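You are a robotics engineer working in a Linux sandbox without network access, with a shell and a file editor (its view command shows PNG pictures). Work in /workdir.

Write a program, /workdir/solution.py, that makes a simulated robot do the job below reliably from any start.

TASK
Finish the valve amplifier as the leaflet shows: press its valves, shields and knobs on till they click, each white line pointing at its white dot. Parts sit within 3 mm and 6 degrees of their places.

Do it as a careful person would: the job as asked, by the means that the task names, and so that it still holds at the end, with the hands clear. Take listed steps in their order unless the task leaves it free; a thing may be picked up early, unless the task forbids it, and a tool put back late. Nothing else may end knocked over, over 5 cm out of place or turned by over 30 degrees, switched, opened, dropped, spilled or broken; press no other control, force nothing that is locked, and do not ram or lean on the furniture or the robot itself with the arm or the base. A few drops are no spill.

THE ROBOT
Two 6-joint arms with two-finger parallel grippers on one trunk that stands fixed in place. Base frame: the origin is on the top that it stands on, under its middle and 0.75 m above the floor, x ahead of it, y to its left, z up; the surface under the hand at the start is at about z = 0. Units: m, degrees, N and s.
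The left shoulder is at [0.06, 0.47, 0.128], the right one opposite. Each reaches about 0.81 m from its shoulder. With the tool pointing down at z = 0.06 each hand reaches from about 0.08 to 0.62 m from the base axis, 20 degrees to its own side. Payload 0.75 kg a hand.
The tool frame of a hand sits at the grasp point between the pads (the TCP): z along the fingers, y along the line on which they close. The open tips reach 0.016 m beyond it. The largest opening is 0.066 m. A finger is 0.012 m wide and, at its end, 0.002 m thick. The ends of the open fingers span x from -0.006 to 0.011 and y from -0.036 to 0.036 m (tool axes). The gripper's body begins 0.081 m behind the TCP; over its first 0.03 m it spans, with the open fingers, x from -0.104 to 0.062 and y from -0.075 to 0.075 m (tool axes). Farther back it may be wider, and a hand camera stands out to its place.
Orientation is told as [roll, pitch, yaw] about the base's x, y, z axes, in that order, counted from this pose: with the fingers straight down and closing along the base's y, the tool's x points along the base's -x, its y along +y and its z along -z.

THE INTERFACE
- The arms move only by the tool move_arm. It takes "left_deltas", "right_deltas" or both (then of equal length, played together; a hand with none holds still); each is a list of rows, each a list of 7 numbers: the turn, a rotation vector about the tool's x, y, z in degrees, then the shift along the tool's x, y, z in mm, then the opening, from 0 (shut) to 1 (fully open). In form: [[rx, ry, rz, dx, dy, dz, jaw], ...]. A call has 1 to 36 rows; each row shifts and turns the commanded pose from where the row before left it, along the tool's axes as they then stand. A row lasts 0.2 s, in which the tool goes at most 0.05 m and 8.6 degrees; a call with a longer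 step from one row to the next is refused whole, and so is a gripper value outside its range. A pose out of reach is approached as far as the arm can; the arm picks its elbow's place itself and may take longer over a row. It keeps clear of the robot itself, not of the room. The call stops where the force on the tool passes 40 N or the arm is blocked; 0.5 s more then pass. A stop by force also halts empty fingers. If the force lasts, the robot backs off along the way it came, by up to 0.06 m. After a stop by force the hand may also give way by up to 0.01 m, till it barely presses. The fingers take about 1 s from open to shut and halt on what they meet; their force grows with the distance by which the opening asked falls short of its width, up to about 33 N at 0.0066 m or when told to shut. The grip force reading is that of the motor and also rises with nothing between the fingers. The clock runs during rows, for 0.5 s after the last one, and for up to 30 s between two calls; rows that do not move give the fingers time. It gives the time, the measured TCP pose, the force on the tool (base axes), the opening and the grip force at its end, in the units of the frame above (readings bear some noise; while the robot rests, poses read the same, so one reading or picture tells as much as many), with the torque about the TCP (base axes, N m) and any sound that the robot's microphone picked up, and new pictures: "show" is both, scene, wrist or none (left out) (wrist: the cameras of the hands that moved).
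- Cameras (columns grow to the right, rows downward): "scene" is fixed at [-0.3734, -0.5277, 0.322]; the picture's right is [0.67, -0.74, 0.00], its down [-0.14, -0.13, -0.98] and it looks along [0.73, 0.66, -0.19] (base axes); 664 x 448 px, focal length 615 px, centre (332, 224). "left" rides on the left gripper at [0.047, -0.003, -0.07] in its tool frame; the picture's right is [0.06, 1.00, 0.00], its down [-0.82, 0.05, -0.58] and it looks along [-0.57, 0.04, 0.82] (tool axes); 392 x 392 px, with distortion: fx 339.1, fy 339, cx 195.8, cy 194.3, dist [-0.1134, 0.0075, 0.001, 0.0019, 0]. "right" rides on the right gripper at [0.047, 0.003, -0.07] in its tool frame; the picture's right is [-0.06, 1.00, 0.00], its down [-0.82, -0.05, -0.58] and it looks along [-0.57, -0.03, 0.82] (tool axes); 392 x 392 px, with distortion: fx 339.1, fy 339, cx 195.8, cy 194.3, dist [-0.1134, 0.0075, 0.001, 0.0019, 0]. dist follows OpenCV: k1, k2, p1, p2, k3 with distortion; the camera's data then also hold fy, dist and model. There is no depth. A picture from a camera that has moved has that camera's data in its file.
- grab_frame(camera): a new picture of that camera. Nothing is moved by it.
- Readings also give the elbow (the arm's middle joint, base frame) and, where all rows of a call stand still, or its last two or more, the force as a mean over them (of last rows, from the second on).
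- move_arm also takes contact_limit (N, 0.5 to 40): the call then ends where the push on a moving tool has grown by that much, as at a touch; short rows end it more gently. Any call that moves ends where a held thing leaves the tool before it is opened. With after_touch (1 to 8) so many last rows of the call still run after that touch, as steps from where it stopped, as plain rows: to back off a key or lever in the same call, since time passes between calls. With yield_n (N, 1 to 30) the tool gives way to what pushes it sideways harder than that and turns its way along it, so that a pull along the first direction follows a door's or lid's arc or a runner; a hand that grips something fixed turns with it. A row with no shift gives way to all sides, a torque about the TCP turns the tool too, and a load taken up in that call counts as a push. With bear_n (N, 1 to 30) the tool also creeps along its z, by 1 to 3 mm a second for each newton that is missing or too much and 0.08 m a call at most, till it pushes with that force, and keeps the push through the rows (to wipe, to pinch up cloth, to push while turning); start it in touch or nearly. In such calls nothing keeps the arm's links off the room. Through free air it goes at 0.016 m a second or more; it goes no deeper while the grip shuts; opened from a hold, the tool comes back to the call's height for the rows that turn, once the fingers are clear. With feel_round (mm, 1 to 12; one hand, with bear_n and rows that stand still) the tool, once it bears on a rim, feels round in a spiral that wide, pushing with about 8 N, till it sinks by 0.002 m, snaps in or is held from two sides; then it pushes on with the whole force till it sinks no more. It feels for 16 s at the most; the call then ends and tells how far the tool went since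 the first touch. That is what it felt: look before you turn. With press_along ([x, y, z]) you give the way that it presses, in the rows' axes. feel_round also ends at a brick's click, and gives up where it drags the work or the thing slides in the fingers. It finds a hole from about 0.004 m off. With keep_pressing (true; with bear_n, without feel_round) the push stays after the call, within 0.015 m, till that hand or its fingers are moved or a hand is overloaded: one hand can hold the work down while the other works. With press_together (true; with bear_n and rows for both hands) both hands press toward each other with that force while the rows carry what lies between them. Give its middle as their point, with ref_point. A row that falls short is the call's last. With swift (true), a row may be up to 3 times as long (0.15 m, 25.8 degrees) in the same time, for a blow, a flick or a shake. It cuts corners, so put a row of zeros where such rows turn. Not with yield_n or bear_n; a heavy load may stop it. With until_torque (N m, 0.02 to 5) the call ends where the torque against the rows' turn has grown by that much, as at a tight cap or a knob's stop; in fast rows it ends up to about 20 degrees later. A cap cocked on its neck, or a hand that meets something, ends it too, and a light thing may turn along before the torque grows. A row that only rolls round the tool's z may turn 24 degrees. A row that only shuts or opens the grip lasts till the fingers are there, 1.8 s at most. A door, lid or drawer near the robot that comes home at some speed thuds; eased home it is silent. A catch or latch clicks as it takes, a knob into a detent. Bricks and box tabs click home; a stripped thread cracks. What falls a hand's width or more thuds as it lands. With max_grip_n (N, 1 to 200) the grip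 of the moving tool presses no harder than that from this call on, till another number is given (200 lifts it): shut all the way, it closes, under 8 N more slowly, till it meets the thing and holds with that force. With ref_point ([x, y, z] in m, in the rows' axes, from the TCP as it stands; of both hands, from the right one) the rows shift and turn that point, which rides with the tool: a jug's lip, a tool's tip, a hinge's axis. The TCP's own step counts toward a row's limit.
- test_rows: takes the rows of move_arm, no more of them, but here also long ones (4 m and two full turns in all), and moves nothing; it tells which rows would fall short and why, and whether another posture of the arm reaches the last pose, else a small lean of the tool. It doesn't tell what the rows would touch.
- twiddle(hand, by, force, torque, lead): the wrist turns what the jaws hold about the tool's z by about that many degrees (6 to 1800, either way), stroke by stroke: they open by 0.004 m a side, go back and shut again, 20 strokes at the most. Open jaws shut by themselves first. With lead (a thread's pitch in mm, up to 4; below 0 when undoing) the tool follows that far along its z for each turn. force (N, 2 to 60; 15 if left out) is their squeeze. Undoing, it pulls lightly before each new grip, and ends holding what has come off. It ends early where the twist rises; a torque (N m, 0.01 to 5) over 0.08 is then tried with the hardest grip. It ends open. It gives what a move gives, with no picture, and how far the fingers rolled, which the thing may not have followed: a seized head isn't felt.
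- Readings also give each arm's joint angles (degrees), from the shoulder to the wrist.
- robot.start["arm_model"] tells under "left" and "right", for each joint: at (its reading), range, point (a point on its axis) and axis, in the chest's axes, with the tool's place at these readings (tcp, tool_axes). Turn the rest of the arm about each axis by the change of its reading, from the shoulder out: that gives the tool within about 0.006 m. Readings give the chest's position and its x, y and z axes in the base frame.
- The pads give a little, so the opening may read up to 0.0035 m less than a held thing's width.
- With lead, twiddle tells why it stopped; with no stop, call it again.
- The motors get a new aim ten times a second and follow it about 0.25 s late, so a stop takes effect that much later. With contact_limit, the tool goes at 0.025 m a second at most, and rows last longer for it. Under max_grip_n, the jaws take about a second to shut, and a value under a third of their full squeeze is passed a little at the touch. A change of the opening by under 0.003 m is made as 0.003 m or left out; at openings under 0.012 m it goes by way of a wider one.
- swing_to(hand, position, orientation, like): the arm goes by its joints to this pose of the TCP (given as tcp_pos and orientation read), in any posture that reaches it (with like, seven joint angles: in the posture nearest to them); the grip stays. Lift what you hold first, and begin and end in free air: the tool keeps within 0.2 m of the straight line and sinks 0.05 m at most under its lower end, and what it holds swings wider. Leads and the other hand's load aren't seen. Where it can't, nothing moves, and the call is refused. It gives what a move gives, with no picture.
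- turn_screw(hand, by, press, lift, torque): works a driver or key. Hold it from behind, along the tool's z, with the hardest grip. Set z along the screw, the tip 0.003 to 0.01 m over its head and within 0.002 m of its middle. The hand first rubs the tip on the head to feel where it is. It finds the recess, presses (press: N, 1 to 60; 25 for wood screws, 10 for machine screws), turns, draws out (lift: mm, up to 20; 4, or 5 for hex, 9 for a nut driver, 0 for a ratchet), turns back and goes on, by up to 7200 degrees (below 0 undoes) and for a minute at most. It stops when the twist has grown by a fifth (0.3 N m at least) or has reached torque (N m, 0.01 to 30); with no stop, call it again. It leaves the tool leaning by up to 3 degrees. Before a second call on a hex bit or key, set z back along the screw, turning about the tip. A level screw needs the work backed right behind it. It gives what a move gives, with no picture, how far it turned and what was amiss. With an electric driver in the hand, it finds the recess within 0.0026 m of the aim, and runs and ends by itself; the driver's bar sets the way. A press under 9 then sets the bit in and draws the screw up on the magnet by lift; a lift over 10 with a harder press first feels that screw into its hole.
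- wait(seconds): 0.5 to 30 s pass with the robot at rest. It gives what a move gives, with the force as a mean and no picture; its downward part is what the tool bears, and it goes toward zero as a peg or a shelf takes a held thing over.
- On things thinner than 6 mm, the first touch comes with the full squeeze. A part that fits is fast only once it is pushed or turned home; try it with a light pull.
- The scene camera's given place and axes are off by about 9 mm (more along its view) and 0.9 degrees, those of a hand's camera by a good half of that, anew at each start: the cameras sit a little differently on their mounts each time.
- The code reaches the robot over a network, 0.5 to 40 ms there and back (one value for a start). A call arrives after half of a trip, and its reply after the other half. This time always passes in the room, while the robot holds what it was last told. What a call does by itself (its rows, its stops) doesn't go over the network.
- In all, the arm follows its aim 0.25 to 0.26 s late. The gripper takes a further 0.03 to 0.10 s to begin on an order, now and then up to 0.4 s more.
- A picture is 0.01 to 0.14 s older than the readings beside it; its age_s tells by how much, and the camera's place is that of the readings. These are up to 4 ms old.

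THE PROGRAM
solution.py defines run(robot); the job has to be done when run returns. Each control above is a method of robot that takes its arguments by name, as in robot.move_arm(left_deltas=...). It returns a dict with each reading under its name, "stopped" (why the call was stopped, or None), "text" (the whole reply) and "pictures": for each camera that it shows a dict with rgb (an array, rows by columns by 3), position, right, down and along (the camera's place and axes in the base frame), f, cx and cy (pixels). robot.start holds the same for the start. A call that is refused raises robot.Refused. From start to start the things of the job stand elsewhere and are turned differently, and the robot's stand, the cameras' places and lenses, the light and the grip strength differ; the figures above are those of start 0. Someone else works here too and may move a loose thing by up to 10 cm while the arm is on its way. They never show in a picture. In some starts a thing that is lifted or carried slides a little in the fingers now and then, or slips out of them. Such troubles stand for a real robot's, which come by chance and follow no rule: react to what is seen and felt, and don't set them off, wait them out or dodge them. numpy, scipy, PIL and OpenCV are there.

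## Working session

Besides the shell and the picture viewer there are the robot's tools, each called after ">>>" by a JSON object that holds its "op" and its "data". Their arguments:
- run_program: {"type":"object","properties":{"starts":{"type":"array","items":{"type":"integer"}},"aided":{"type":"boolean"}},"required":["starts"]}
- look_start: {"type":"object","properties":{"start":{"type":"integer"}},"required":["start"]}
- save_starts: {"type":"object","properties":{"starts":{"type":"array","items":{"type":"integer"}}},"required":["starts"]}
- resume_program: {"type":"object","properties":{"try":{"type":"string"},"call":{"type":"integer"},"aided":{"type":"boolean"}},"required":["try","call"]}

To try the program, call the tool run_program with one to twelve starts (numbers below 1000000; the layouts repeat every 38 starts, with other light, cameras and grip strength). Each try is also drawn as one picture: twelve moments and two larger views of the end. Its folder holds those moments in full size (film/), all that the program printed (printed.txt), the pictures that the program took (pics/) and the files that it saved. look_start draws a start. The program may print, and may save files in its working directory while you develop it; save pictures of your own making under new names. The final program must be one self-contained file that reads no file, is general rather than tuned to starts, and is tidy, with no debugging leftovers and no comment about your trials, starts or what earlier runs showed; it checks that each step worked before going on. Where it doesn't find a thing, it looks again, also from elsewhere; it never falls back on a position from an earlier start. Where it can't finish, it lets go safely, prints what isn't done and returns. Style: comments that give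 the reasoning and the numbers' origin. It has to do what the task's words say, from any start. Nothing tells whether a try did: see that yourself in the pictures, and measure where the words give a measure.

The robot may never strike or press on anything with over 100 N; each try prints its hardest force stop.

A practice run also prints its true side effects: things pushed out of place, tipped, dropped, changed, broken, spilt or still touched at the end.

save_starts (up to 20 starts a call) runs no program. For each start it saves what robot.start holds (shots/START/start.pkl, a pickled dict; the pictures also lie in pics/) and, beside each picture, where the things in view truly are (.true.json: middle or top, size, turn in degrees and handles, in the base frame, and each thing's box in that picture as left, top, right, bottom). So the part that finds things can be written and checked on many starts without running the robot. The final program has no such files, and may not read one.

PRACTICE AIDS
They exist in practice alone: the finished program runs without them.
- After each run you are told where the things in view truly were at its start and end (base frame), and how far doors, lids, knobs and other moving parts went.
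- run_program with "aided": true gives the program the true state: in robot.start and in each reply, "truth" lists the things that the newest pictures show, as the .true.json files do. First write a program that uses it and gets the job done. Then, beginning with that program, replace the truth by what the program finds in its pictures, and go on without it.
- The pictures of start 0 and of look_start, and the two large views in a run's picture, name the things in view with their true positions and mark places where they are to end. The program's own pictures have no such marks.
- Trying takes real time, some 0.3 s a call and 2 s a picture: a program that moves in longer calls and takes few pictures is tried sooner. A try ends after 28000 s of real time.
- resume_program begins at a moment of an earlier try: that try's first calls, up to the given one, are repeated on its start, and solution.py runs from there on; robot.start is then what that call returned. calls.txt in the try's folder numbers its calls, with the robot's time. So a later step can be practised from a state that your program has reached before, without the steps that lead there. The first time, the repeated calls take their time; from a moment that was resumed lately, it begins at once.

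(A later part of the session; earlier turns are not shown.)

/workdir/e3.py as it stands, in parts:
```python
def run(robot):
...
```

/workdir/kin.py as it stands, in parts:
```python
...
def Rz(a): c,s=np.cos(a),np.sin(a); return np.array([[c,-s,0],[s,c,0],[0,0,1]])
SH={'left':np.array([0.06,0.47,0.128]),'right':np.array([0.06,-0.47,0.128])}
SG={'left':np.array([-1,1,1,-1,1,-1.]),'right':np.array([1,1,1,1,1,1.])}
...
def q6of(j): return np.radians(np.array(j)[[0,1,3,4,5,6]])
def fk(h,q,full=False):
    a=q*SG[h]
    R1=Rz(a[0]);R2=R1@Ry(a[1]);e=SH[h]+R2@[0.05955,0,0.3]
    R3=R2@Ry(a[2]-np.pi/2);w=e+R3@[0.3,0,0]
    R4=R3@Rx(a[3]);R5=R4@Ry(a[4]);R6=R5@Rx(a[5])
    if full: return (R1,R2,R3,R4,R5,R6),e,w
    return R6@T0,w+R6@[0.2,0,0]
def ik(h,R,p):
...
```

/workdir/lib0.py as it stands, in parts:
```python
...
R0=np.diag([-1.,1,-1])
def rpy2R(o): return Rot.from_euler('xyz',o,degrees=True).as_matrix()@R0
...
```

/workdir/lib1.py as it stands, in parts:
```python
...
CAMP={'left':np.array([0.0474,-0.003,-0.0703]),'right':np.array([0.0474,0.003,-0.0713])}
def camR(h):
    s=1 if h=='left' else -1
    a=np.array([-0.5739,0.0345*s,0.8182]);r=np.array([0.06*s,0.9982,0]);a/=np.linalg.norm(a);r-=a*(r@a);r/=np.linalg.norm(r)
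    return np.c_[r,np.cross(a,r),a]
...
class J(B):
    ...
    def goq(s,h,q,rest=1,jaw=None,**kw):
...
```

View /workdir/v/a.png

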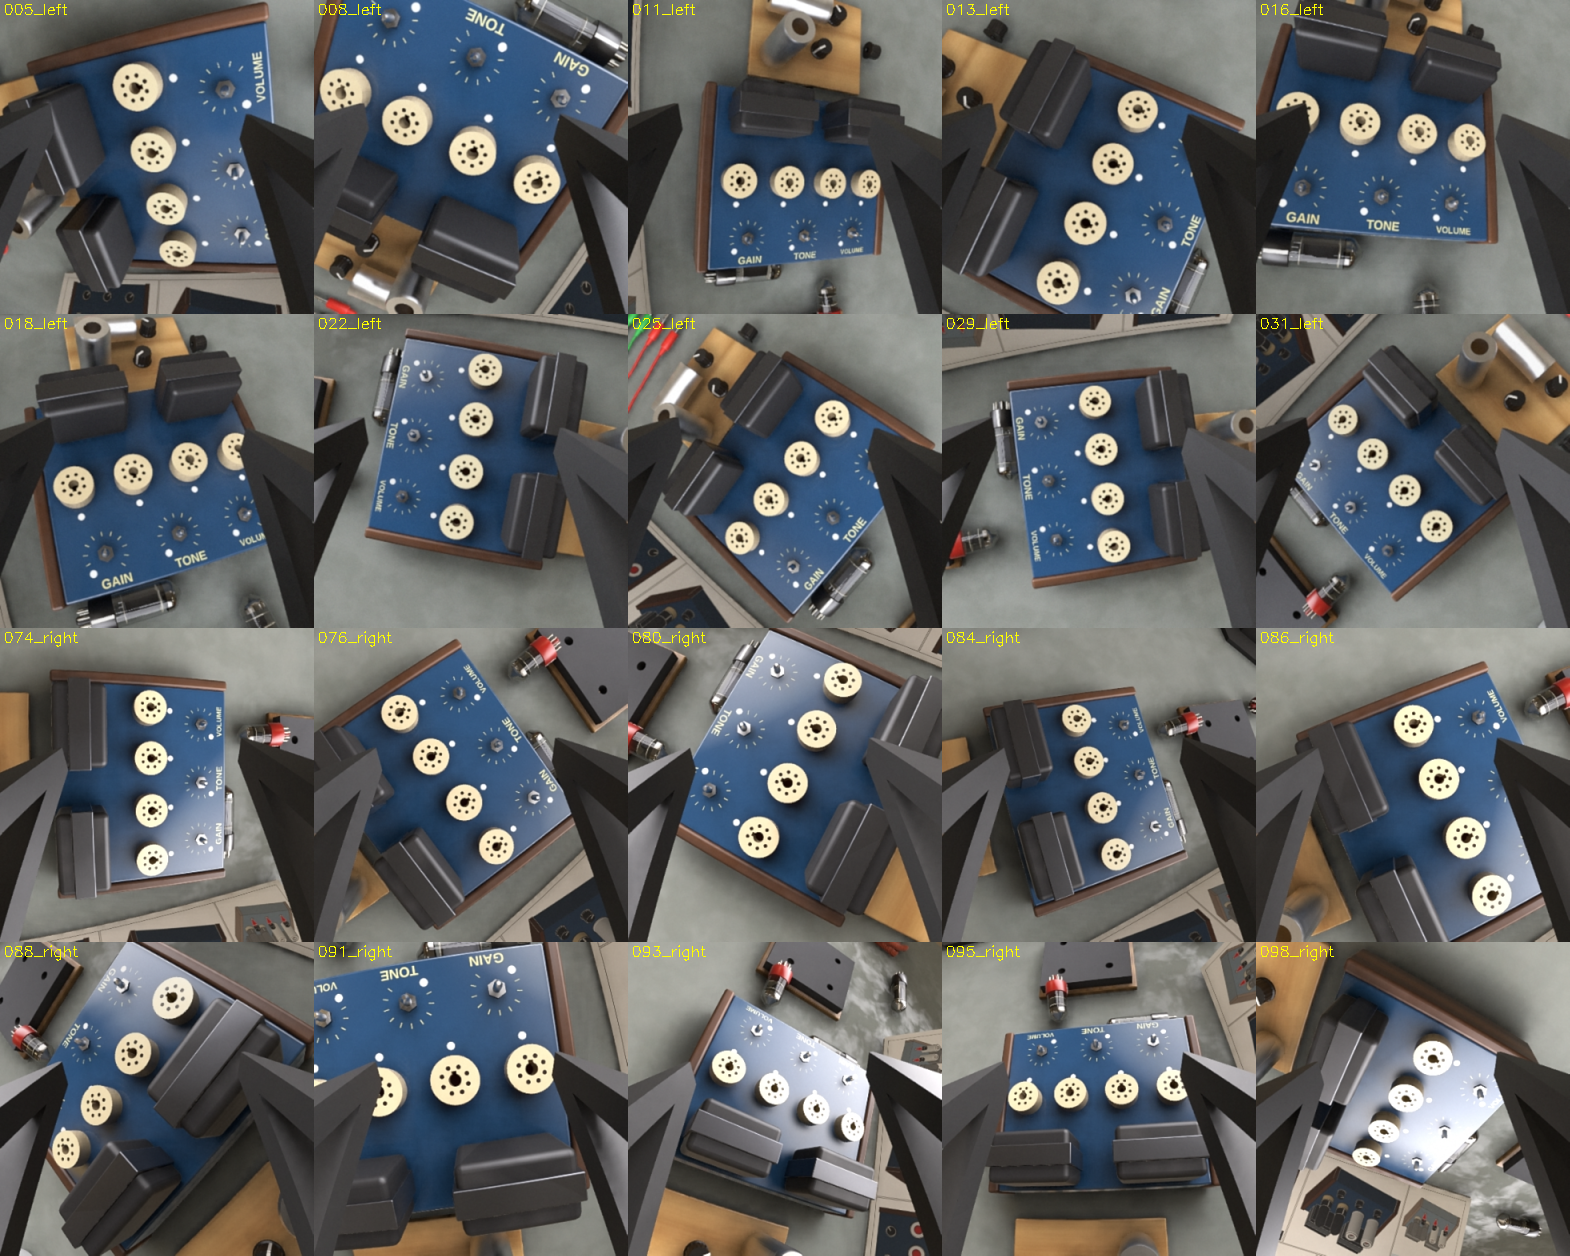

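```bash
cd /workdir
cat > cam.py <<'E'
import numpy as np,cv2,pickle
from scipy.spatial.transform import Rotation as Rot
from kin import *
np.set_printoptions(precision=4,suppress=True,linewidth=200)
K=np.array([[339.1,0,195.8],[0,339.0,194.3],[0,0,1]]);D=np.array([-0.1134,0.0075,0.001,0.0019,0])
def proj(R,c,P):
    X=(np.asarray(P)-c)@R; x=X[...,0]/X[...,2];y=X[...,1]/X[...,2];r2=x*x+y*y;k=1+D[0]*r2+D[1]*r2*r2
    return np.stack([K[0,0]*(x*k+2*D[2]*x*y+D[3]*(r2+2*x*x))+K[0,2],K[1,1]*(y*k+D[2]*(r2+2*y*y)+2*D[3]*x*y)+K[1,2]],-1)
def rays(R,uv):
    x=cv2.undistortPoints(np.asarray(uv,float).reshape(-1,1,2),K,D)[:,0];d=np.c_[x,np.ones(len(x))]@R.T
    return d/np.linalg.norm(d,axis=1)[:,None]
def pose(p):
    R=np.c_[p['right'],p['down'],p['along']];u,_,v=np.linalg.svd(R);return u@v,np.array(p['position'])
def load(run):
    out=[]
    for tag,c,r,l in pickle.load(open(f'runs/{run}/log.pkl','rb')):
        p=r['pictures'][c];R,t=pose(p)
        out.append(dict(h=c,R=R,c=t,rgb=p['rgb'],l=l,tag=tag,truth=r.get('truth')))
    return out
E
cat > ba.py <<'E'
from cam import *
from scipy.optimize import least_squares
V=load('006_start2')
A=np.array([0.313,0.022,0]);RA=Rz(np.pi)
def blobs(rgb):
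    g=rgb.astype(float).min(2); m=(rgb[...,0]>175)&(rgb[...,1]>170)
    cs,_=cv2.findContours(m.astype(np.uint8),cv2.RETR_EXTERNAL,cv2.CHAIN_APPROX_NONE); so=[];do=[]
    for c in cs:
        if len(c)<10: continue
        a=cv2.contourArea(c);e=cv2.fitEllipse(c);ea=np.pi/4*e[1][0]*e[1][1]
        if a<15 or abs(a/ea-1)>0.1 or e[1][0]<0.6*e[1][1]: continue
        mk=np.zeros(m.shape,np.uint8);cv2.drawContours(mk,[c],-1,1,-1)
        if a>500:
            so.append((*e[0],e[1][1]))
        elif a<200:
            mk=cv2.dilate(mk,np.ones((5,5)));w=rgb[...,0].astype(float);w=np.clip(w-np.percentile(w[mk>0],20),0,None)*mk;yy,xx=np.indices(m.shape)
            do.append(((w*xx).sum()/w.sum(),(w*yy).sum()/w.sum(),e[1][1]))
    return np.array(so).reshape(-1,3),np.array(do).reshape(-1,3)
import matplotlib
E
sed -i '$d' ba.py; cat >> ba.py <<'E'
im=np.full((900,900,3),255,np.uint8)
for v in V[:24]:
    so,do=blobs(v['rgb']); R=RA.T@v['R'];c=RA.T@(v['c']-A)
    for b,z,col in((so,0.056,(0,0,255)),(do,0.044,(255,0,0))):
        if len(b):
            d=rays(R,b[:,:2]);P=c+d*((z-c[2])/d[:,2])[:,None]
            for p,bb in zip(P,b): cv2.circle(im,(int(450+p[0]*3000),int(450-p[1]*3000)),3,col,-1)
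cv2.imwrite('v/a.png',im[150:750])
v=V[8]; R=RA.T@v['R'];c=RA.T@(v['c']-A)
so,do=blobs(v['rgb'])
for b,z in((so,0.056),(do,0.044)):
    d=rays(R,b[:,:2]);P=c+d*((z-c[2])/d[:,2])[:,None];print(np.c_[P*1000,b[:,2]*((P-c)@R)[:,2]/339*1000])
E
python3 ba.py
```

```text
[[ 80.5714  -7.8188  56.      34.1667]
 [ 29.7814  -8.4104  56.      33.2343]
 [-22.7974  -9.0642  56.      32.634 ]
 [-74.4513  -9.8015  56.      32.1386]]
[[ 81.2189 -32.2619  44.       5.4603]
 [ 55.0068 -81.0035  44.       5.4149]
 [ 30.2628 -32.995   44.       5.0337]
 [ -8.8909 -81.7399  44.       5.2668]
 [-22.2523 -33.7629  44.       5.2609]
 [-72.4502 -82.3612  44.       5.2504]
 [-73.4206 -34.4775  44.       4.9166]]
```

View /workdir/v/a.png

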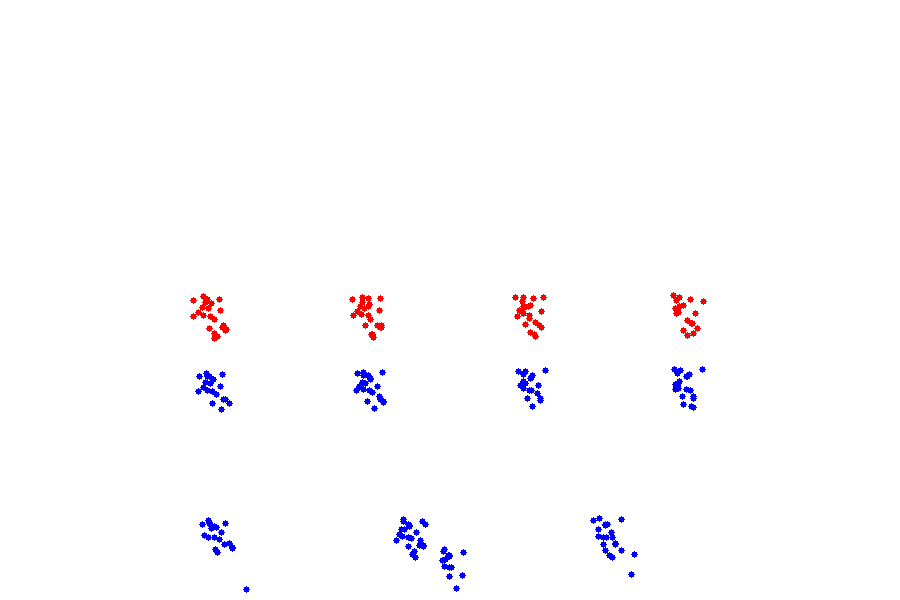

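```bash
cd /workdir; sed -i '/^im=np.full/,$d' ba.py; cat >> ba.py <<'E'
M=np.array([[x,-0.005,0.056] for x in(-.078,-.026,.026,.078)]+[[x,-0.030,0.044] for x in(-.078,-.026,.026,.078)]+[[x,-0.079,0.044] for x in(-.078,-.013,.052)])
obs=[];VV=[]
for v in V:
    so,do=blobs(v['rgb']); R=RA.T@v['R'];c=RA.T@(v['c']-A);v['Ra']=R;v['ca']=c
    u=proj(R,c,M);best=[]
    if len(so)<2 or len(do)<3: continue
    al=np.r_[so,do][:,:2];ty=np.r_[np.zeros(len(so)),np.ones(len(do))];tm=np.r_[np.zeros(4),np.ones(7)]
    for i in range(4):
        for s in so:
            sh=s[:2]-u[i]
            if np.linalg.norm(sh)>40: continue
            d=np.linalg.norm((u+sh)[:,None]-al[None],axis=2)+1e3*(tm[:,None]!=ty[None])
            m=[(k,al[d[k].argmin()]) for k in range(11) if d[k].min()<9]
            if len(m)>len(best): best=m
    if len(best)>=7:
        for k,uv in best: obs.append((len(VV),k,*uv))
        VV.append(v)
obs=np.array(obs);vi=obs[:,0].astype(int);ki=obs[:,1].astype(int);n=len(VV);print(n,len(obs))
def model(m):
    P=M.copy();P[:4,0]=np.array([-1.5,-.5,.5,1.5])*m[0];P[4:8,0]=P[:4,0];P[4:8,1]=P[0,1]-m[1];P[:4,2]=P[4,2]+m[2]
    P[8:,0]=m[3]+np.array([-1,0,1])*m[4];P[8:,1]=P[0,1]-m[5];return P
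def res(x):
    P=model(x[:6]);r=[]
    for i,v in enumerate(VV):
        d=x[6+6*i:12+6*i];R=Rot.from_rotvec(d[:3]).as_matrix()@v['Ra'];c=v['ca']+d[3:];v['Rf']=R;v['cf']=c
        r.append((proj(R,c,P[ki[vi==i]])-obs[vi==i,2:]).ravel()/0.3)
    r.append([(x[0]-0.052)*1e6]);r.append(x[6:]*0.1)
    return np.concatenate(r)
s=least_squares(res,np.r_[.052,.025,.012,-.013,.065,.074,np.zeros(6*n)],loss='soft_l1',x_scale=0.01)
print(s.x[:6]*1000,np.median(np.abs(res(s.x)[:2*len(obs)]))*0.3)
for v,d in zip(VV,s.x[6:].reshape(-1,6)): print(v['h'][0],v['ca']*1000,np.degrees(d[:3]).round(1),(d[3:]*1000).round(1))
pickle.dump(VV,open('vv.pkl','wb'))
yy,xx=np.mgrid[0.11:-0.11:-0.0002,-0.125:0.125:0.0002]
ims=[]
for v in VV:
    uv=proj(v['Rf'],v['cf'],np.stack([xx,yy,xx*0+0.044],-1)).astype('f');im=cv2.remap(v['rgb'],uv[...,0],uv[...,1],cv2.INTER_CUBIC).astype('f')
    im[(uv<0).any(-1)|(uv>391).any(-1)]=np.nan;ims.append(im[...,::-1])
im=np.nan_to_num(np.nanmedian(np.array(ims[:18]),0)).astype(np.uint8).copy()
for k in range(-120,121,10):
    cv2.line(im,(625+5*k,0),(625+5*k,12),(0,255,255));cv2.putText(im,str(k),(612+5*k,25),0,0.35,(0,255,255))
    cv2.line(im,(0,550-5*k),(12,550-5*k),(0,255,255));cv2.putText(im,str(k),(14,554-5*k),0,0.35,(0,255,255))
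cv2.imwrite('v/a.png',im)
E
python3 ba.py 2>&1 | grep -v Warn
```

```text
36 340
[ 52.      24.3556  13.0192 -13.2641  64.161   72.7467] 0.1849614732411453
l [101.2 -72.  243.6] [-0.3 -0.1 -0.7] [ 2.  -4.3 -3. ]
l [-11.1 -71.5 243. ] [ 0.3  0.1 -0.5] [-3.8 -4.8 -5. ]
l [-139.6    9.7  316.3] [0.6 0.5 0.3] [-0.3  0.2  0.4]
l [ -6.8 -11.7 281.8] [ 0.7 -0.1 -0.1] [ 2.4 -5.  -3.6]
l [ -45.3 -101.8  272.3] [ 0.8  0.7 -0.2] [ 3.  -5.1 -1.8]
l [-60.4 -85.9 280.1] [-0.2  0.5 -0.2] [ 2.5 -1.2 -2.6]
l [ 27.5  -6.2 324.1] [ 0.9  1.  -0.8] [ 2.  -0.3  1. ]
l [ 31.2 -83.4 318.1] [ 0.3 -0.4 -0.5] [-0.1 -5.4 -1.4]
l [ -2.7 -46.1 339. ] [ 1.1  0.4 -0.7] [-1.8 -1.9  1.8]
l [ 33.   16.6 345.7] [ 1.1  0.5 -0.7] [2.6 0.5 2.7]
l [  5.1 -39.7 254.7] [ 0.2  0.4 -0.8] [ 2.3  3.1 -1.8]
l [  7.4 -97.1 271.2] [ 0.4  0.3 -1. ] [-2.5  0.7  1.2]
l [ -1.2 -24.5 347.2] [ 1.1  0.1 -0.1] [ 2.4 -7.5 -0.7]
l [ 17.3  -2.  284.2] [ 1.   0.5 -0.3] [ 4.6 -4.3 -2.5]
l [-26.6  45.8 257.4] [ 0.2  0.4 -0.7] [ 1.5  5.5 -3.3]
l [-18.  -88.5 285.2] [ 0.1 -0.1 -0.3] [ 1.7 -4.5 -3.8]
l [-53.4 -42.8 249.5] [ 0.2  0.  -0.1] [ 1.8 -4.4 -5.7]
l [-62.3  64.1 284.1] [-0.1  0.9 -0.2] [ 4.   5.6 -2.7]
l [-28.3  -8.8 303.1] [-0.2  0.7 -0.1] [ 4.   1.3 -3.6]
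l [-137.5  -48.5  295. ] [-0.1  0.1  0.1] [-0.3 -0.4 -3. ]
l [ 37.4  37.  239. ] [ 0.7  0.1 -0.3] [ 4.1 -3.5 -4.1]
l [-14.8 -70.7 255.7] [-0.1  0.7 -0.4] [ 2.1  2.2 -0.9]
l [ 50.2   0.  276.6] [ 0.6  0.4 -0.5] [ 4.6 -4.1 -3.7]
r [ 16.9  60.3 312.9] [-3.  -0.3  2. ] [1.3 2.8 8. ]
r [ -6.7   6.9 301.9] [-1.9  0.6  1.8] [-0.6 -4.4  9.1]
r [ 47.9  19.7 277.8] [3.1 0.5 1.5] [-0.7 -6.1  5.4]
r [ 12.6  41.8 269.5] [-3.   0.5  1.3] [ 2.1 -0.2  7.4]
r [-34.5   0.3 234.8] [0.7 1.8 1.8] [-1.1 -7.1  5.7]
r [-30.9  98.4 300.9] [-0.1  1.8  0.8] [-8.4  1.8 12.1]
r [ 57.9  20.5 316.6] [0.9 2.5 1.1] [ 5.  -7.3  8.2]
r [-14.3  17.5 304.2] [-0.   2.   1.6] [-0.7 -4.   6.7]
r [ 54.5  43.6 336.6] [2.7 0.6 1.7] [ 1.  -5.5  7.1]
r [ 70.3 -53.  329.3] [-0.5  1.6  2.4] [ 4.6 -3.9  5.4]
r [-151.8   77.4  267.8] [-0.5  2.5  0.8] [-10.7   1.9   8.6]
r [-130.5   41.1  260.6] [-1.5  3.1  0.2] [-5.4 -1.5 12. ]
r [ 34.1  18.9 287.2] [-0.2  1.6  1.2] [-0.1 -5.   8.1]
```

View /workdir/v/a.png

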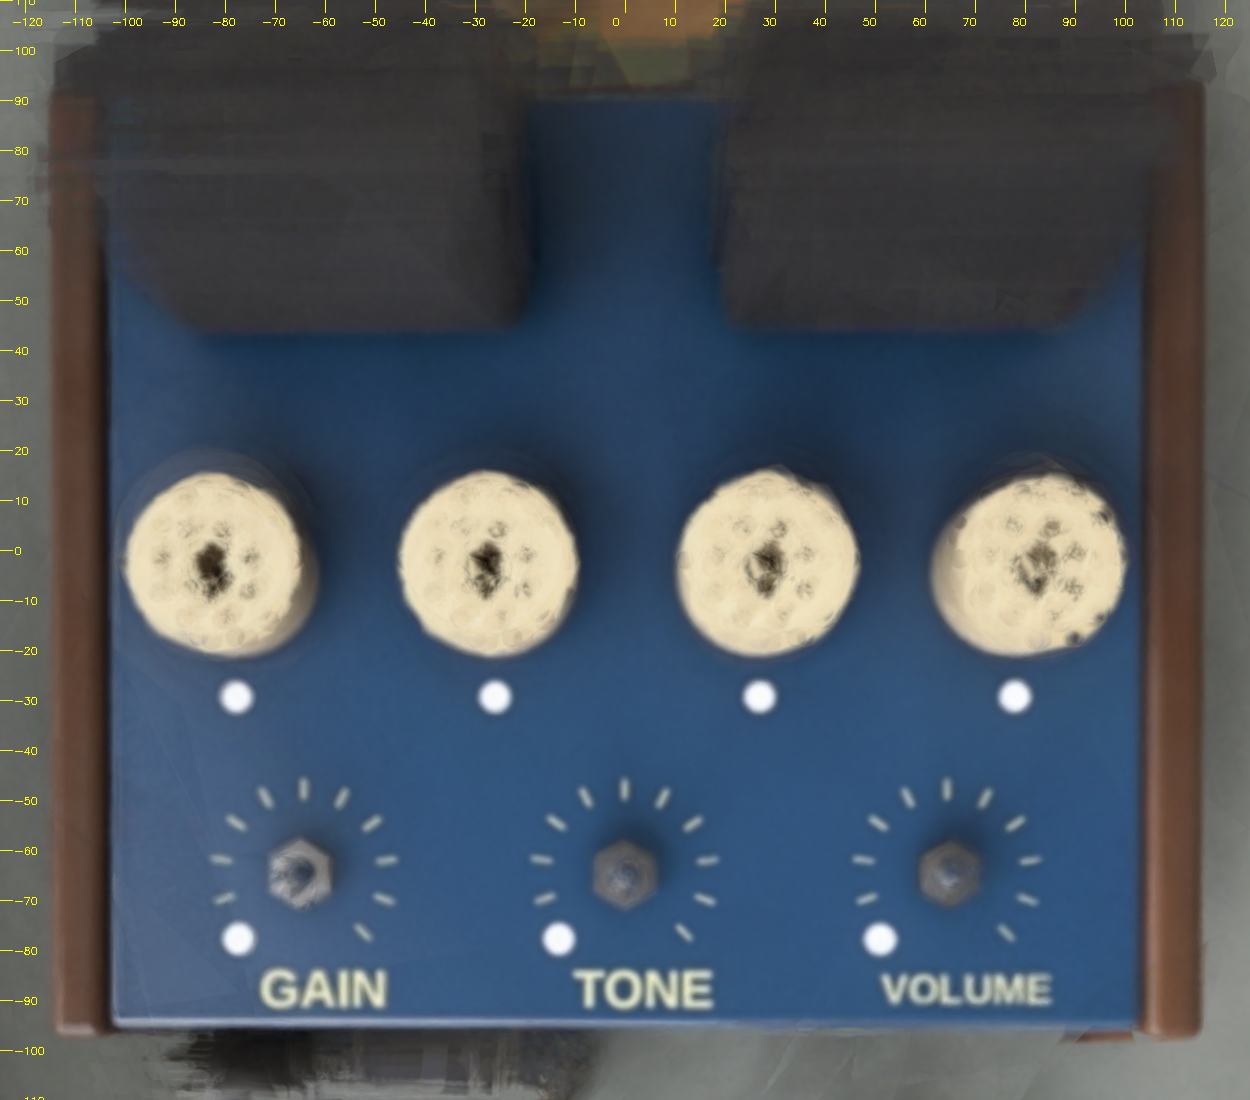

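```bash
cd /workdir; cat > amp1.py <<'E'
from cam import *
from scipy.optimize import least_squares
DECK=0.045;SZ=0.0575
SX=np.array([-.075,-.025,.025,.075]);SY=-0.0024;KX=np.array([-.062,0,.062]);KY=-0.060
ST=0.0004
def drawn(half,fn):
    g=np.arange(-half,half+1e-9,ST/4)[:-1];n=len(g)//4*4;g=(np.arange(n)-(n-1)/2)*ST/4
    x,y=np.meshgrid(g,g);return cv2.resize(fn(x,y).astype('f'),(n//4,n//4),interpolation=cv2.INTER_AREA)
def f_dot(x,y): return np.hypot(x,y)<0.003
def f_sock(x,y):
    r=np.hypot(x,y);m=(r<0.0155)&(r>0.0042)&~((abs(x)<0.0013)&(y<0)&(y>-0.0056))
    for k in range(8): m&=np.hypot(x-0.0087*np.sin((k+.5)*np.pi/4),y-0.0087*np.cos((k+.5)*np.pi/4))>0.0014
    return m
def f_tick(a): return lambda x,y:(abs(x*np.sin(a)+y*np.cos(a))<0.002)&(abs(x*np.cos(a)-y*np.sin(a))<0.0005)
FE=[(np.array([x,SY,SZ]),drawn(0.0112,f_sock),0.6) for x in SX]+[(np.array([x,SY-0.0235,DECK]),drawn(0.0048,f_dot),0.75) for x in SX]+[(np.array([x-0.0128,KY-0.0128,DECK]),drawn(0.0048,f_dot),0.75) for x in KX]
for x in KX:
    for a in np.radians(np.arange(-108,136,27)): FE.append((np.array([x+0.0165*np.sin(a),KY+0.0165*np.cos(a),DECK]),drawn(0.0036,f_tick(a)),0.7))
def match(g,R,c,P,T,reach):
    n=T.shape[0]+2*int(reach/ST);a=(np.arange(n)-(n-1)/2)*ST;x,y=np.meshgrid(a,a)
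    u0=proj(R,c,P);z=(P-c)@R[:,2]
    if z<0.03 or np.abs(((P-c)@R)[:2]/z).max()>0.62 or u0.min()<4 or u0.max()>387: return None
    uv=proj(R,c,P+np.stack([x,y,0*x],-1)).astype('f');im=cv2.remap(g,uv[...,0],uv[...,1],cv2.INTER_CUBIC,borderMode=cv2.BORDER_REPLICATE)
    s=cv2.matchTemplate(im,cv2.GaussianBlur(T,(0,0),0.9*z/339/ST,borderType=cv2.BORDER_REPLICATE),cv2.TM_CCOEFF_NORMED)
    j,i=np.unravel_index(s.argmax(),s.shape)
    if not(0<i<s.shape[1]-1 and 0<j<s.shape[0]-1): return None
    sub=lambda a,b,c:(a-c)/(2*(a-2*b+c)-1e-9)
    d=(np.array([i+sub(*s[j,i-1:i+2]),j+sub(*s[j-1:j+2,i])])-(s.shape[0]-1)/2)*ST
    return proj(R,c,P+[*d,0]),s[j,i]
def pnp(R0,c0,P,U,sc,R,c):
    def res(x): return np.r_[((proj(Rot.from_rotvec(x[:3]).as_matrix()@R0,c0+x[3:],P)-U)/sc).ravel(),x[:3]/0.1,x[3:]/0.02]
    s=least_squares(res,np.r_[Rot.from_matrix(R@R0.T).as_rotvec(),c-c0],loss='cauchy',x_scale=0.01)
    return Rot.from_rotvec(s.x[:3]).as_matrix()@R0,c0+s.x[3:]
def locate(rgb,R0,c0):
    g=rgb[...,0].astype('f');R,c=R0,c0
    for reach,fs,sc in((0.022,range(4),6),(0.008,range(11),2),(0.003,range(41),0.7),(0.0016,range(41),0.4)):
        ob=[(k,m[0]) for k in fs for m in[match(g,R,c,FE[k][0],FE[k][1],reach)] if m and m[1]>FE[k][2]]
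        if len(ob)<2: return None
        ks=np.array([o[0] for o in ob]);U=np.array([o[1] for o in ob]);P=np.array([FE[k][0] for k in ks])
        R,c=pnp(R0,c0,P,U,sc,R,c)
    ok=np.linalg.norm(proj(R,c,P)-U,axis=1)<1.2
    return R,c,ks[ok],U[ok]
if __name__=='__main__':
    out=[]
    for run,A,yaw in(('006_start1',[.305,.05,0],-90),('006_start2',[.313,.022,0],-180),('006_start4',[.306,.058,0],-19)):
        RA=Rz(np.radians(yaw));ns=[]
        for v in load(run):
            r=locate(v['rgb'],RA.T@v['R'],RA.T@(v['c']-A));ns.append(len(r[2]) if r else 0)
            if r and len(r[2])>=15: v.update(Rf=r[0],cf=r[1],ks=r[2],U=r[3],run=run,RA=RA,A=np.array(A));out.append(v)
        print(run,ns)
    pickle.dump(out,open('vv.pkl','wb'))
    # free structure
    P=np.array([f[0] for f in FE]);P0=P.copy()
    for it in range(8):
        for k in range(len(FE)):
            ob=[(v,v['U'][list(v['ks']).index(k)]) for v in out if k in v['ks']]
            Am=np.zeros((3,3));bm=np.zeros(3)
            for v,u in ob: d=rays(v['Rf'],[u])[0];Q=np.eye(3)-np.outer(d,d);Am+=Q;bm+=Q@v['cf']
            P[k]=np.linalg.solve(Am,bm)
        for v in out: v['Rf'],v['cf']=pnp(v['Rf'],v['cf'],P[v['ks']],v['U'],0.3,v['Rf'],v['cf'])
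    print(np.c_[P*1000,(P-P0)*1000][:11].round(2))
    for i in range(3):
        T=P[11+10*i:21+10*i];s=least_squares(lambda x:np.hypot(*(T[:,:2]-x[:2]).T)-x[2],[KX[i],KY,0.0165]).x;print(s*1000,T[:,2].mean())
    print(np.median(np.concatenate([np.linalg.norm(proj(v['Rf'],v['cf'],P[v['ks']])-v['U'],axis=1) for v in out])))
E
time python3 amp1.py
```

```text
006_start1 [0, 35, 28, 31, 34, 30, 37, 27, 36, 29, 29, 38, 34, 33, 0, 37, 35, 30, 36, 37, 35, 28, 32, 33, 39, 39, 29, 31, 33, 22, 36, 37, 39, 30, 36, 33, 37, 35, 38, 32, 26, 36, 36, 39, 37, 40, 38, 40]
006_start2 [33, 32, 40, 31, 32, 34, 40, 33, 40, 38, 36, 35, 40, 20, 34, 34, 33, 36, 37, 32, 38, 36, 35, 31, 39, 39, 39, 36, 25, 26, 31, 36, 36, 29, 24, 40, 36, 37, 31, 30, 36, 37, 36, 36, 37, 39, 36, 36]
006_start4 [38, 35, 40, 36, 37, 37, 37, 36, 36, 35, 36, 36, 27, 40, 29, 30, 29, 24, 34, 28, 35, 39, 34, 37, 0, 38, 39, 36, 35, 33, 36, 24, 20, 0, 40, 39, 38, 27, 39, 36, 38, 20, 39, 38, 27, 36, 31, 32]
[[-75.04  -1.84  58.42  -0.04   0.56   0.92]
 [-25.05  -1.84  58.43  -0.05   0.56   0.93]
 [ 25.93  -1.83  58.46   0.93   0.57   0.96]
 [ 74.95  -1.8   58.51  -0.05   0.6    1.01]
 [-75.   -26.04  44.77   0.    -0.14  -0.23]
 [-25.04 -26.03  44.75  -0.04  -0.13  -0.25]
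 [ 25.94 -25.98  44.7    0.94  -0.08  -0.3 ]
 [ 74.93 -26.01  44.82  -0.07  -0.11  -0.18]
 [-74.7  -72.73  45.1    0.1    0.07   0.1 ]
 [-12.71 -72.71  45.15   0.09   0.09   0.15]
 [ 49.24 -72.7   45.14   0.04   0.1    0.14]]
[-62.0286 -59.9543  16.262 ] 0.044939332845915655
[ -0.0208 -59.9544  16.2731] 0.04495885122876194
[ 62.0435 -59.9116  16.2664] 0.04497800844696127
0.11464461931251445
real	0m12.966s
user	0m12.174s
sys	0m0.898s
```

```bash
cd /workdir; sed -i 's/^DECK=0.045;SZ=0.0575/DECK=0.045;SZ=0.0587/; s/SX=np.array(\[-.075,-.025,.025,.075\]);SY=-0.0024/SX=np.array([-.075,-.025,.026,.075]);SY=-0.002/; s/SY-0.0235/SY-0.024/; s/x-0.0128,KY-0.0128/x-0.01273,KY-0.01273/; s/0.0165\*np/0.01627*np/g' amp1.py; python3 amp1.py | tail -16; cat > kfit.py <<'E'
from cam import *
from scipy.optimize import least_squares
exec(open('lib1.py').read().split('def inlim')[0])
from lib0 import rpy2R
V=pickle.load(open('vv.pkl','rb'))
def torques(h,q):
    Rs,e,w=fk(h,q,True);R,p=fk(h,q);s=SH[h]
    ms=[(0.8,(s+e)/2+(e-s)*0.2,1),(0.32,e+(w-e)*0.35,2),(0.41,e+(w-e)*0.72,3),(0.115,w+R[:,2]*0.047,4),(0.6,w+R@[-0.024,0,0.097],5)]
    ax=[Rs[0][:,2],Rs[1][:,1],Rs[2][:,1],Rs[3][:,0],Rs[4][:,1],Rs[5][:,0]];og=[s,s,e,w,w,w]
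    return np.array([sum(ax[j]@np.cross(c-og[j],[0,0,-9.81*m]) for m,c,k in ms if k>=j) for j in range(6)])*SG[h]
for run in('006_start1','006_start2','006_start4'):
  for h in('left','right'):
    W=[v for v in V if v['run']==run and v['h']==h]
    for v in W: v['q']=ik(h,v['R']@camR(h).T,v['c']-v['R']@camR(h).T@CAMP[h]);v['q'][5]+=2*np.pi*np.round((q6of(v['l'][h+'_joint angles'])[5]-v['q'][5])/2/np.pi);v['tau']=torques(h,v['q'])
    def res(x,mode):
        r=[]
        for v in W:
            dq=x[:6]+(mode>0)*x[12:18]*v['tau']+(mode>1)*x[18:24]*np.tanh(v['tau']/0.05)
            R,p=fk(h,v['q']+dq);Rc=R@Rot.from_rotvec(x[6:9]).as_matrix()@camR(h);c=p+R@(CAMP[h]+x[9:12])
            RA=Rz(x[24])@v['RA'];Rt=RA@v['Rf'];ct=v['A']+x[25:28]+RA@v['cf']*(1+x[28])
            r.append(np.r_[Rot.from_matrix(Rt@Rc.T).as_rotvec()*0.2,(ct+Rt[:,2]*0.22-c-Rc[:,2]*0.22)])
        return np.r_[np.ravel(r)/0.0005,x[:6]/0.05,x[6:9]/0.01,x[9:12]/0.004,x[12:24]/0.05,x[24]/0.005,x[25:27]/0.0003,x[27]/0.002,x[28]/0.02]
    for mode in(0,1,2):
        s=least_squares(res,np.zeros(29),args=(mode,),x_scale=0.01);r=res(s.x,mode)[:6*len(W)].reshape(-1,6)*0.5
        print(run[4:],h,mode,'rms',r.std(0).round(2),'off',np.degrees(s.x[:6]).round(1),'mount',np.degrees(s.x[6:9]).round(1),(s.x[9:12]*1e3).round(1),'k',np.degrees(s.x[13:18]).round(1),'b',np.degrees(s.x[19:24]).round(1),'z,s',(s.x[27:]*1e3).round(1))
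E
python3 kfit.py
```

```text
006_start4 [39, 37, 41, 37, 38, 37, 38, 37, 37, 36, 37, 39, 28, 41, 35, 32, 33, 26, 36, 30, 37, 41, 37, 39, 0, 40, 41, 40, 39, 36, 40, 29, 25, 0, 41, 40, 40, 31, 41, 41, 40, 25, 41, 41, 29, 40, 33, 37]
[[-74.97  -1.96  58.86   0.03   0.04   0.16]
 [-24.99  -1.97  58.84   0.01   0.03   0.14]
 [ 25.99  -1.97  58.85  -0.01   0.03   0.15]
 [ 74.96  -1.96  58.88  -0.04   0.04   0.18]
 [-74.95 -26.07  44.96   0.05  -0.07  -0.04]
 [-24.99 -26.07  44.94   0.01  -0.07  -0.06]
 [ 25.98 -26.06  44.95  -0.02  -0.06  -0.05]
 [ 74.94 -26.07  44.97  -0.06  -0.07  -0.03]
 [-74.67 -72.76  44.98   0.06  -0.03  -0.02]
 [-12.68 -72.75  45.02   0.05  -0.02   0.02]
 [ 49.26 -72.75  44.96  -0.01  -0.02  -0.04]]
[-61.9948 -59.997   16.2477] 0.04494627942739522
[ -0.0062 -60.0007  16.2554] 0.044942231354058094
[ 62.0278 -59.9848  16.2548] 0.04493681844329198
0.0916107604841522
start1 left 0 rms [0.19 0.25 0.12 0.17 0.2  0.35] off [ 1.6  0.4 -0.4 -3.5 -0.8  1.4] mount [ 0.6  0.4 -0.1] [ 6.7  0.5 -0.8] k [-0.  0. -0. -0.  0.] b [-0.  0. -0. -0. -0.] z,s [4.7 0.8]
start1 left 1 rms [0.24 0.27 0.1  0.19 0.22 0.23] off [ 1.6  0.7 -0.4 -3.5 -0.8  1.4] mount [ 0.6  0.5 -0.1] [ 6.6  0.5 -0.6] k [-0.  -0.   0.   0.1 -0.6] b [ 0.  0.  0. -0. -0.] z,s [4.4 0.5]
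start1 left 2 rms [0.24 0.27 0.11 0.19 0.22 0.23] off [ 1.6  0.4 -0.2 -3.5 -0.8  1.4] mount [ 0.6  0.5 -0.1] [ 6.6  0.5 -0.6] k [-0.  -0.   0.   0.1 -0. ] b [ 0.4 -0.2  0.   0.  -0. ] z,s [4.4 0.5]Traceback (most recent call last):
  File "/workdir/kfit.py", line 14, in <module>
    for v in W: v['q']=ik(h,v['R']@camR(h).T,v['c']-v['R']@camR(h).T@CAMP[h]);v['q'][5]+=2*np.pi*np.round((q6of(v['l'][h+'_joint angles'])[5]-v['q'][5])/2/np.pi);v['tau']=torques(h,v['q'])
                                                                              ~~~~~~^^^
TypeError: 'NoneType' object is not subscriptable
```

```bash
cd /workdir; python3 - <<'E'
s=open('kfit.py').read()
s=s.replace("v['q']=ik(h,v['R']@camR(h).T,v['c']-v['R']@camR(h).T@CAMP[h]);v['q'][5]+=2*np.pi*np.round((q6of(v['l'][h+'_joint angles'])[5]-v['q'][5])/2/np.pi);","v['q']=q6of(v['l'][h+'_joint angles']);")
s=s.replace("R,p=fk(h,v['q']+dq);Rc=R@Rot.from_rotvec(x[6:9]).as_matrix()@camR(h);c=p+R@(CAMP[h]+x[9:12])","R,p=fk(h,v['q']+dq);Rn,pn=fk(h,v['q']);Rc=R@Rot.from_rotvec(x[6:9]).as_matrix()@Rn.T@v['R'];c=p+R@(Rn.T@(v['c']-pn)+x[9:12])")
s=s.replace("x[27]/0.002","x[27]/0.01").replace("for mode in(0,1,2)","for mode in(0,2)")
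open('kfit.py','w').write(s)
E
python3 kfit.py
```

```text
start1 left 0 rms [0.19 0.25 0.1  0.16 0.19 0.34] off [ 1.6  0.4 -0.4 -3.5 -0.8  1.4] mount [ 0.6  0.4 -0.1] [ 6.7  0.5 -0.9] k [-0.  0.  0. -0.  0.] b [ 0. -0.  0. -0.  0.] z,s [5.1 0.1]
start1 left 2 rms [0.23 0.26 0.09 0.19 0.21 0.23] off [ 1.6  0.3 -0.1 -3.5 -0.8  1.4] mount [ 0.6  0.5 -0.1] [ 6.7  0.5 -0.8] k [-0.  -0.1 -0.   0.  -0.1] b [ 0.3 -0.1  0.   0.  -0. ] z,s [ 4.9 -0.1]
start1 right 0 rms [0.21 0.26 0.22 0.34 0.61 0.46] off [ 0.1 -0.6  0.8  1.5 -2.3 -0.1] mount [ 0.1  0.2 -0.2] [-0.3  7.   6.4] k [ 0. -0.  0. -0.  0.] b [ 0. -0. -0.  0. -0.] z,s [10.1 -4.2]
start1 right 2 rms [0.33 0.25 0.18 0.37 0.45 0.25] off [ 0.2 -0.5  1.5  1.5 -2.4 -0. ] mount [ 0.1  0.2 -0.2] [0.3 7.1 5.5] k [ 0.  -0.6 -0.3 -0.6 -0. ] b [-0.5  1.5  0.1  0.1 -0. ] z,s [10.9 -0. ]
start2 left 0 rms [0.44 0.26 0.13 0.32 0.19 0.38] off [ 0.5  0.4 -0.2 -0.7 -0.5 -0.2] mount [0.1 0.2 0. ] [-0.4  3.6  3.6] k [-0.  0. -0. -0.  0.] b [-0.  0.  0. -0. -0.] z,s [ 3.9 -0.4]
start2 left 2 rms [0.42 0.23 0.14 0.32 0.21 0.35] off [ 0.5  0.2 -0.5 -0.7 -0.5 -0.1] mount [0.2 0.2 0. ] [-0.5  3.6  3.8] k [ 0.   0.2 -0.1 -0.1 -0.1] b [ 0.2 -0.5  0.  -0.   0. ] z,s [ 3.6 -0.5]
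start2 right 0 rms [0.27 0.42 0.13 0.24 0.12 0.32] off [-0.3 -0.4  0.5  0.9 -0.4 -3.6] mount [-0.7  0.  -0.2] [ 5.1  1.1 -3.1] k [ 0. -0.  0.  0.  0.] b [ 0. -0. -0. -0. -0.] z,s [ 9.1 -0.4]
start2 right 2 rms [0.2  0.28 0.15 0.27 0.17 0.26] off [-0.3 -0.3  0.   0.9 -0.4 -3.6] mount [-0.7 -0.  -0.2] [ 5.4  1.1 -3.9] k [ 0.   0.1 -0.6 -0.3 -0.8] b [-0.3  0.   0.   0.   0.1] z,s [10.2 -0.8]
start4 left 0 rms [0.3  0.24 0.15 0.42 0.28 0.52] off [-1.3 -0.3  0.1  1.6  1.6  0. ] mount [-0.2 -0.2  0.1] [-0.8 -1.2 -1.4] k [-0.  0.  0.  0. -0.] b [ 0. -0.  0. -0. -0.] z,s [5.9 1.8]
start4 left 2 rms [0.26 0.25 0.17 0.42 0.32 0.47] off [-1.3 -0.   0.1  1.6  1.6  0. ] mount [-0.2 -0.3  0.1] [-0.5 -1.2 -2.1] k [-0.  -0.  -0.1 -0.3  0.3] b [-0.   0.1 -0.   0.  -0. ] z,s [6.7 2. ]
start4 right 0 rms [0.45 0.22 0.11 0.15 0.16 0.14] off [-0.8 -0.   0.1  1.2  1.1  1.8] mount [-0.1  0.3  0.2] [ 2.8 -4.4  4.3] k [ 0.  0. -0.  0.  0.] b [ 0. -0.  0. -0. -0.] z,s [5.2 1.7]
start4 right 2 rms [0.42 0.2  0.13 0.16 0.19 0.13] off [-0.8 -0.   0.1  1.2  1.2  1.8] mount [-0.1  0.3  0.2] [ 2.8 -4.4  4.3] k [ 0.  -0.   0.1 -0.1 -0.6] b [-0.   0.1 -0.  -0.   0. ] z,s [5.3 1.6]
```

```bash
cd /workdir
cat > e4.py <<'E'
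def run(robot):
    b=J(robot); h='left'
    def qm(): return ik(h,*b.pose(h))
    def show(tag): print(tag,b.last['clock'],'dq',np.degrees(qm()-ik(h,*b.cmd[h])).round(2),'mm',((b.pose(h)[1]-b.cmd[h][1])*1000).round(1),'F',b.last[h+'_ft_force'])
    b.goq('right',np.radians([0,-30,100,0,105,0]))
    R=rpy2R([0,0,0]);p=np.array([0.3,0.1,0.19]);q=ik(h,R,p)
    b.goq(h,q,rest=0);show('arrive')
    for t in(0.5,1,2,4,8,16):
        b.last=robot.wait(seconds=t);show('wait')
    for k in range(4):
        b.goq(h,q+np.radians(.3)*(k+1),rest=0);show('+0.3')
    for k in range(6):
        b.goq(h,q+np.radians(.3)*(3-k),rest=0);show('-0.3')
    b.goq(h,q+np.radians(5),rest=0);show('+5')
    b.goq(h,q,rest=0);show('-5')
    for amp in(1.0,):
        rows=[]
        for k in range(10): rows+=b.rows(h,*fk(h,q+np.radians(amp)*(1-k/10)*(-1)**k))
        rows+=b.rows(h,R,p); b.last=robot.move_arm(left_deltas=rows);show('dither')
    for t in range(3):
        b.goq(h,q+np.radians(10)*(-1)**t,rest=0);b.goq(h,q,rest=0);
        for k in range(5):
            e=p-b.pose(h)[1];print('   err',(e*1000).round(1),np.degrees(q-qm()).round(2))
            b.goq(h,ik(h,*b.cmd[h])+(q-qm()),rest=0)
E
cat lib0.py kin.py lib1.py e4.py > solution.py
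```

```text
(no output)
```

>>> {"op": "run_program", "data": {"starts": [4]}}

```text
start 4: the program ran to its end; ended at 78 s after 42 calls; force stops 0; side effects: none; picture: runs/007_start4/film.png
truly, at the start (base frame, m): valve amplifier middle [0.306, 0.058, 0.051], turned -19.0 degrees; short valve middle [0.26, 0.296, 0.045], turned -90.0 degrees; short valve middle [0.26, 0.234, 0.045], turned -90.0 degrees; tall valve middle [0.33, 0.296, 0.058], turned -90.0 degrees; tall valve middle [0.33, 0.234, 0.058], turned -90.0 degrees; valve shield middle [0.361, -0.161, 0.046], turned -94.0 degrees; valve shield middle [0.356, -0.229, 0.046], turned -94.0 degrees; pointer knob middle [0.237, -0.163, 0.017], turned 163.0 degrees; pointer knob middle [0.297, -0.191, 0.017], turned -94.0 degrees; pointer knob middle [0.205, -0.204, 0.011], turned 89.0 degrees; knob board middle [0.309, -0.192, 0.004], turned -94.0 degrees; valve board middle [0.295, 0.265, 0.012], turned -90.0 degrees; amplifier leaflet middle [0.595, 0.032, 0.133], turned -85.0 degrees; red plug middle [0.262, -0.291, 0.007], turned 90.0 degrees; red patch lead middle [0.392, -0.312, 0.003]; red plug middle [0.262, -0.333, 0.007], turned 90.0 degrees
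truly, at the end (base frame, m): valve amplifier middle [0.306, 0.058, 0.051], turned -19.0 degrees; short valve middle [0.26, 0.296, 0.045], turned -90.0 degrees; short valve middle [0.26, 0.234, 0.045], turned -90.0 degrees; tall valve middle [0.33, 0.296, 0.058], turned -90.0 degrees; tall valve middle [0.33, 0.234, 0.058], turned -90.0 degrees; valve shield middle [0.361, -0.161, 0.046], turned -94.0 degrees; valve shield middle [0.356, -0.229, 0.046], turned -94.0 degrees; pointer knob middle [0.237, -0.163, 0.017], turned 163.0 degrees; pointer knob middle [0.297, -0.191, 0.017], turned -94.0 degrees; pointer knob middle [0.205, -0.204, 0.011], turned 89.0 degrees; valve board middle [0.295, 0.265, 0.012], turned -90.0 degrees; synthesizer tune knob middle [0.358, -0.496, 0.064], turned to 135.0 degrees (shut 0.0, open 270.0); synthesizer speed knob middle [0.358, -0.552, 0.064], turned to 135.0 degrees (shut 0.0, open 270.0); synthesizer decay knob middle [0.358, -0.608, 0.064], turned to 135.0 degrees (shut 0.0, open 270.0); patch synthesizer middle [0.302, -0.58, 0.029], turned -90.0 degrees; green plug middle [0.262, -0.416, 0.007], turned 90.0 degrees
truly, parts that move: synthesizer tune knob turns from 0 (shut) to 270 (open) degrees: 135 at the start, 135 to 135 on the way, 135 at the end; synthesizer speed knob turns from 0 (shut) to 270 (open) degrees: 135 at the start, 135 to 135 on the way, 135 at the end; synthesizer decay knob turns from 0 (shut) to 270 (open) degrees: 135 at the start, 135 to 135 on the way, 135 at the end
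0.33] mm [-1.5 -3.2  2.2] F [1.3, -1.5, 4.0]
wait 9.9 dq [ 0.4   0.17 -0.56 -0.06  0.11  0.3 ] mm [-1.4 -3.1  1.6] F [0.0, -0.2, 2.3]
wait 14.4 dq [ 0.45  0.19 -0.41 -0.11  0.03  0.35] mm [-1.7 -3.   0.7] F [-0.8, -0.3, 2.4]
wait 22.9 dq [ 0.44  0.32 -0.4  -0.14  0.11  0.35] mm [-1.7 -2.8 -0.4] F [-0.1, 1.0, 1.3]
wait 39.4 dq [ 0.45  0.41 -0.34 -0.19  0.04  0.35] mm [-1.5 -2.8 -1.4] F [-1.1, 1.2, 0.0]
+0.3 40.3 dq [ 0.15  0.19 -0.27 -0.49 -0.34  0.06] mm [ 1.7 -1.7 -0. ] F [1.8, -1.8, 2.2]
+0.3 41.2 dq [-0.04 -0.18  0.02 -0.38 -0.31 -0.16] mm [1.8 0.2 1.3] F [2.2, -3.5, 3.3]
+0.3 42.1 dq [-0.1  -0.31 -0.25 -0.33 -0.23 -0.23] mm [ 2.4 -0.3  3.6] F [-0.5, 2.1, 1.4]
+0.3 43.1 dq [-0.05 -0.43 -0.27 -0.37 -0.27 -0.11] mm [ 2.2 -0.5  4.5] F [0.0, -0.3, 2.0]
-0.3 44.0 dq [ 0.27 -0.07  0.01 -0.17  0.17  0.21] mm [-1.6 -0.2  0.5] F [0.7, -0.5, 1.4]
-0.3 44.9 dq [ 0.19  0.21 -0.01  0.1   0.46  0.14] mm [-2.3  0.2 -1.4] F [-3.6, 5.8, -2.5]
-0.3 45.8 dq [ 0.25  0.52  0.24 -0.06  0.39  0.13] mm [-2.4  0.6 -5.1] F [-1.5, 2.7, -3.2]
-0.3 46.7 dq [0.31 0.83 0.28 0.02 0.34 0.2 ] mm [-2.8 -0.2 -7.8] F [-1.9, 2.7, -4.4]
-0.3 47.6 dq [ 0.21  1.07  0.41 -0.14  0.09  0.02] mm [ -1.3  -0.  -10.4] F [1.0, -2.7, -2.3]
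-0.3 48.6 dq [ 0.17  1.27  0.3   0.1   0.26 -0.02] mm [ -1.7  -0.4 -11.5] F [0.2, 0.2, -3.6]
+5 49.7 dq [ 0.04 -0.97  0.46 -0.58 -0.5  -0.14] mm [1.3 1.2 4.3] F [0.3, -0.9, 2.1]
-5 50.8 dq [-0.03  1.04  0.46  0.02  0.66 -0.15] mm [ -1.5   2.6 -10.3] F [-0.1, 0.1, -2.9]
dither 53.9 dq [ 0.16  0.18  0.08 -0.16 -0.01  0.07] mm [-0.6 -0.3 -1.8] F [-0.3, 1.1, -0.9]
   err [ 3.  -3.5  8.8] [-0.06 -0.7  -0.68 -0.04 -0.79 -0.24]
   err [-0.8  1.   1.7] [-0.03 -0.14 -0.12  0.11  0.45 -0.04]
   err [-0.7  0.9 -0.5] [-0.04  0.17 -0.15  0.12  0.54 -0.04]
   err [-0.8  1.1 -3.2] [-0.06  0.24  0.26  0.15  0.19 -0.06]
   err [ 0.3  1.2 -3.1] [-0.03  0.19  0.32 -0.19 -0.03 -0.03]
   err [-1.8 -0.7 -3.6] [ 0.07  0.56 -0.14  0.4   0.43  0.06]
   err [ 1.  -1.6  4.8] [ 0.07 -0.41 -0.32 -0.15 -0.32  0.08]
   err [ 0.3 -0.1  2.6] [ 0.04 -0.47  0.19 -0.15 -0.41  0.05]
   err [-0.2  1.3  2.4] [-0.11 -0.49  0.26  0.08 -0.08 -0.11]
   err [-0.3  1.4  2.2] [-0.08 -0.45  0.25  0.02 -0.02 -0.08]
   err [ 2.3 -0.2 12.2] [-0.23 -1.29 -0.45 -0.01 -0.29 -0.41]
   err [-1.3  1.  -0.5] [-0.   -0.24  0.45  0.17 -0.1   0.29]
   err [-1.7  1.4 -3.7] [0.01 0.19 0.43 0.18 0.21 0.11]
   err [-0.6  1.7 -3.1] [ 0.    0.2   0.3  -0.13  0.25  0.11]
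   err [ 0.1 -1.  -1.2] [ 0.02  0.23 -0.11  0.08 -0.07 -0.18]
```

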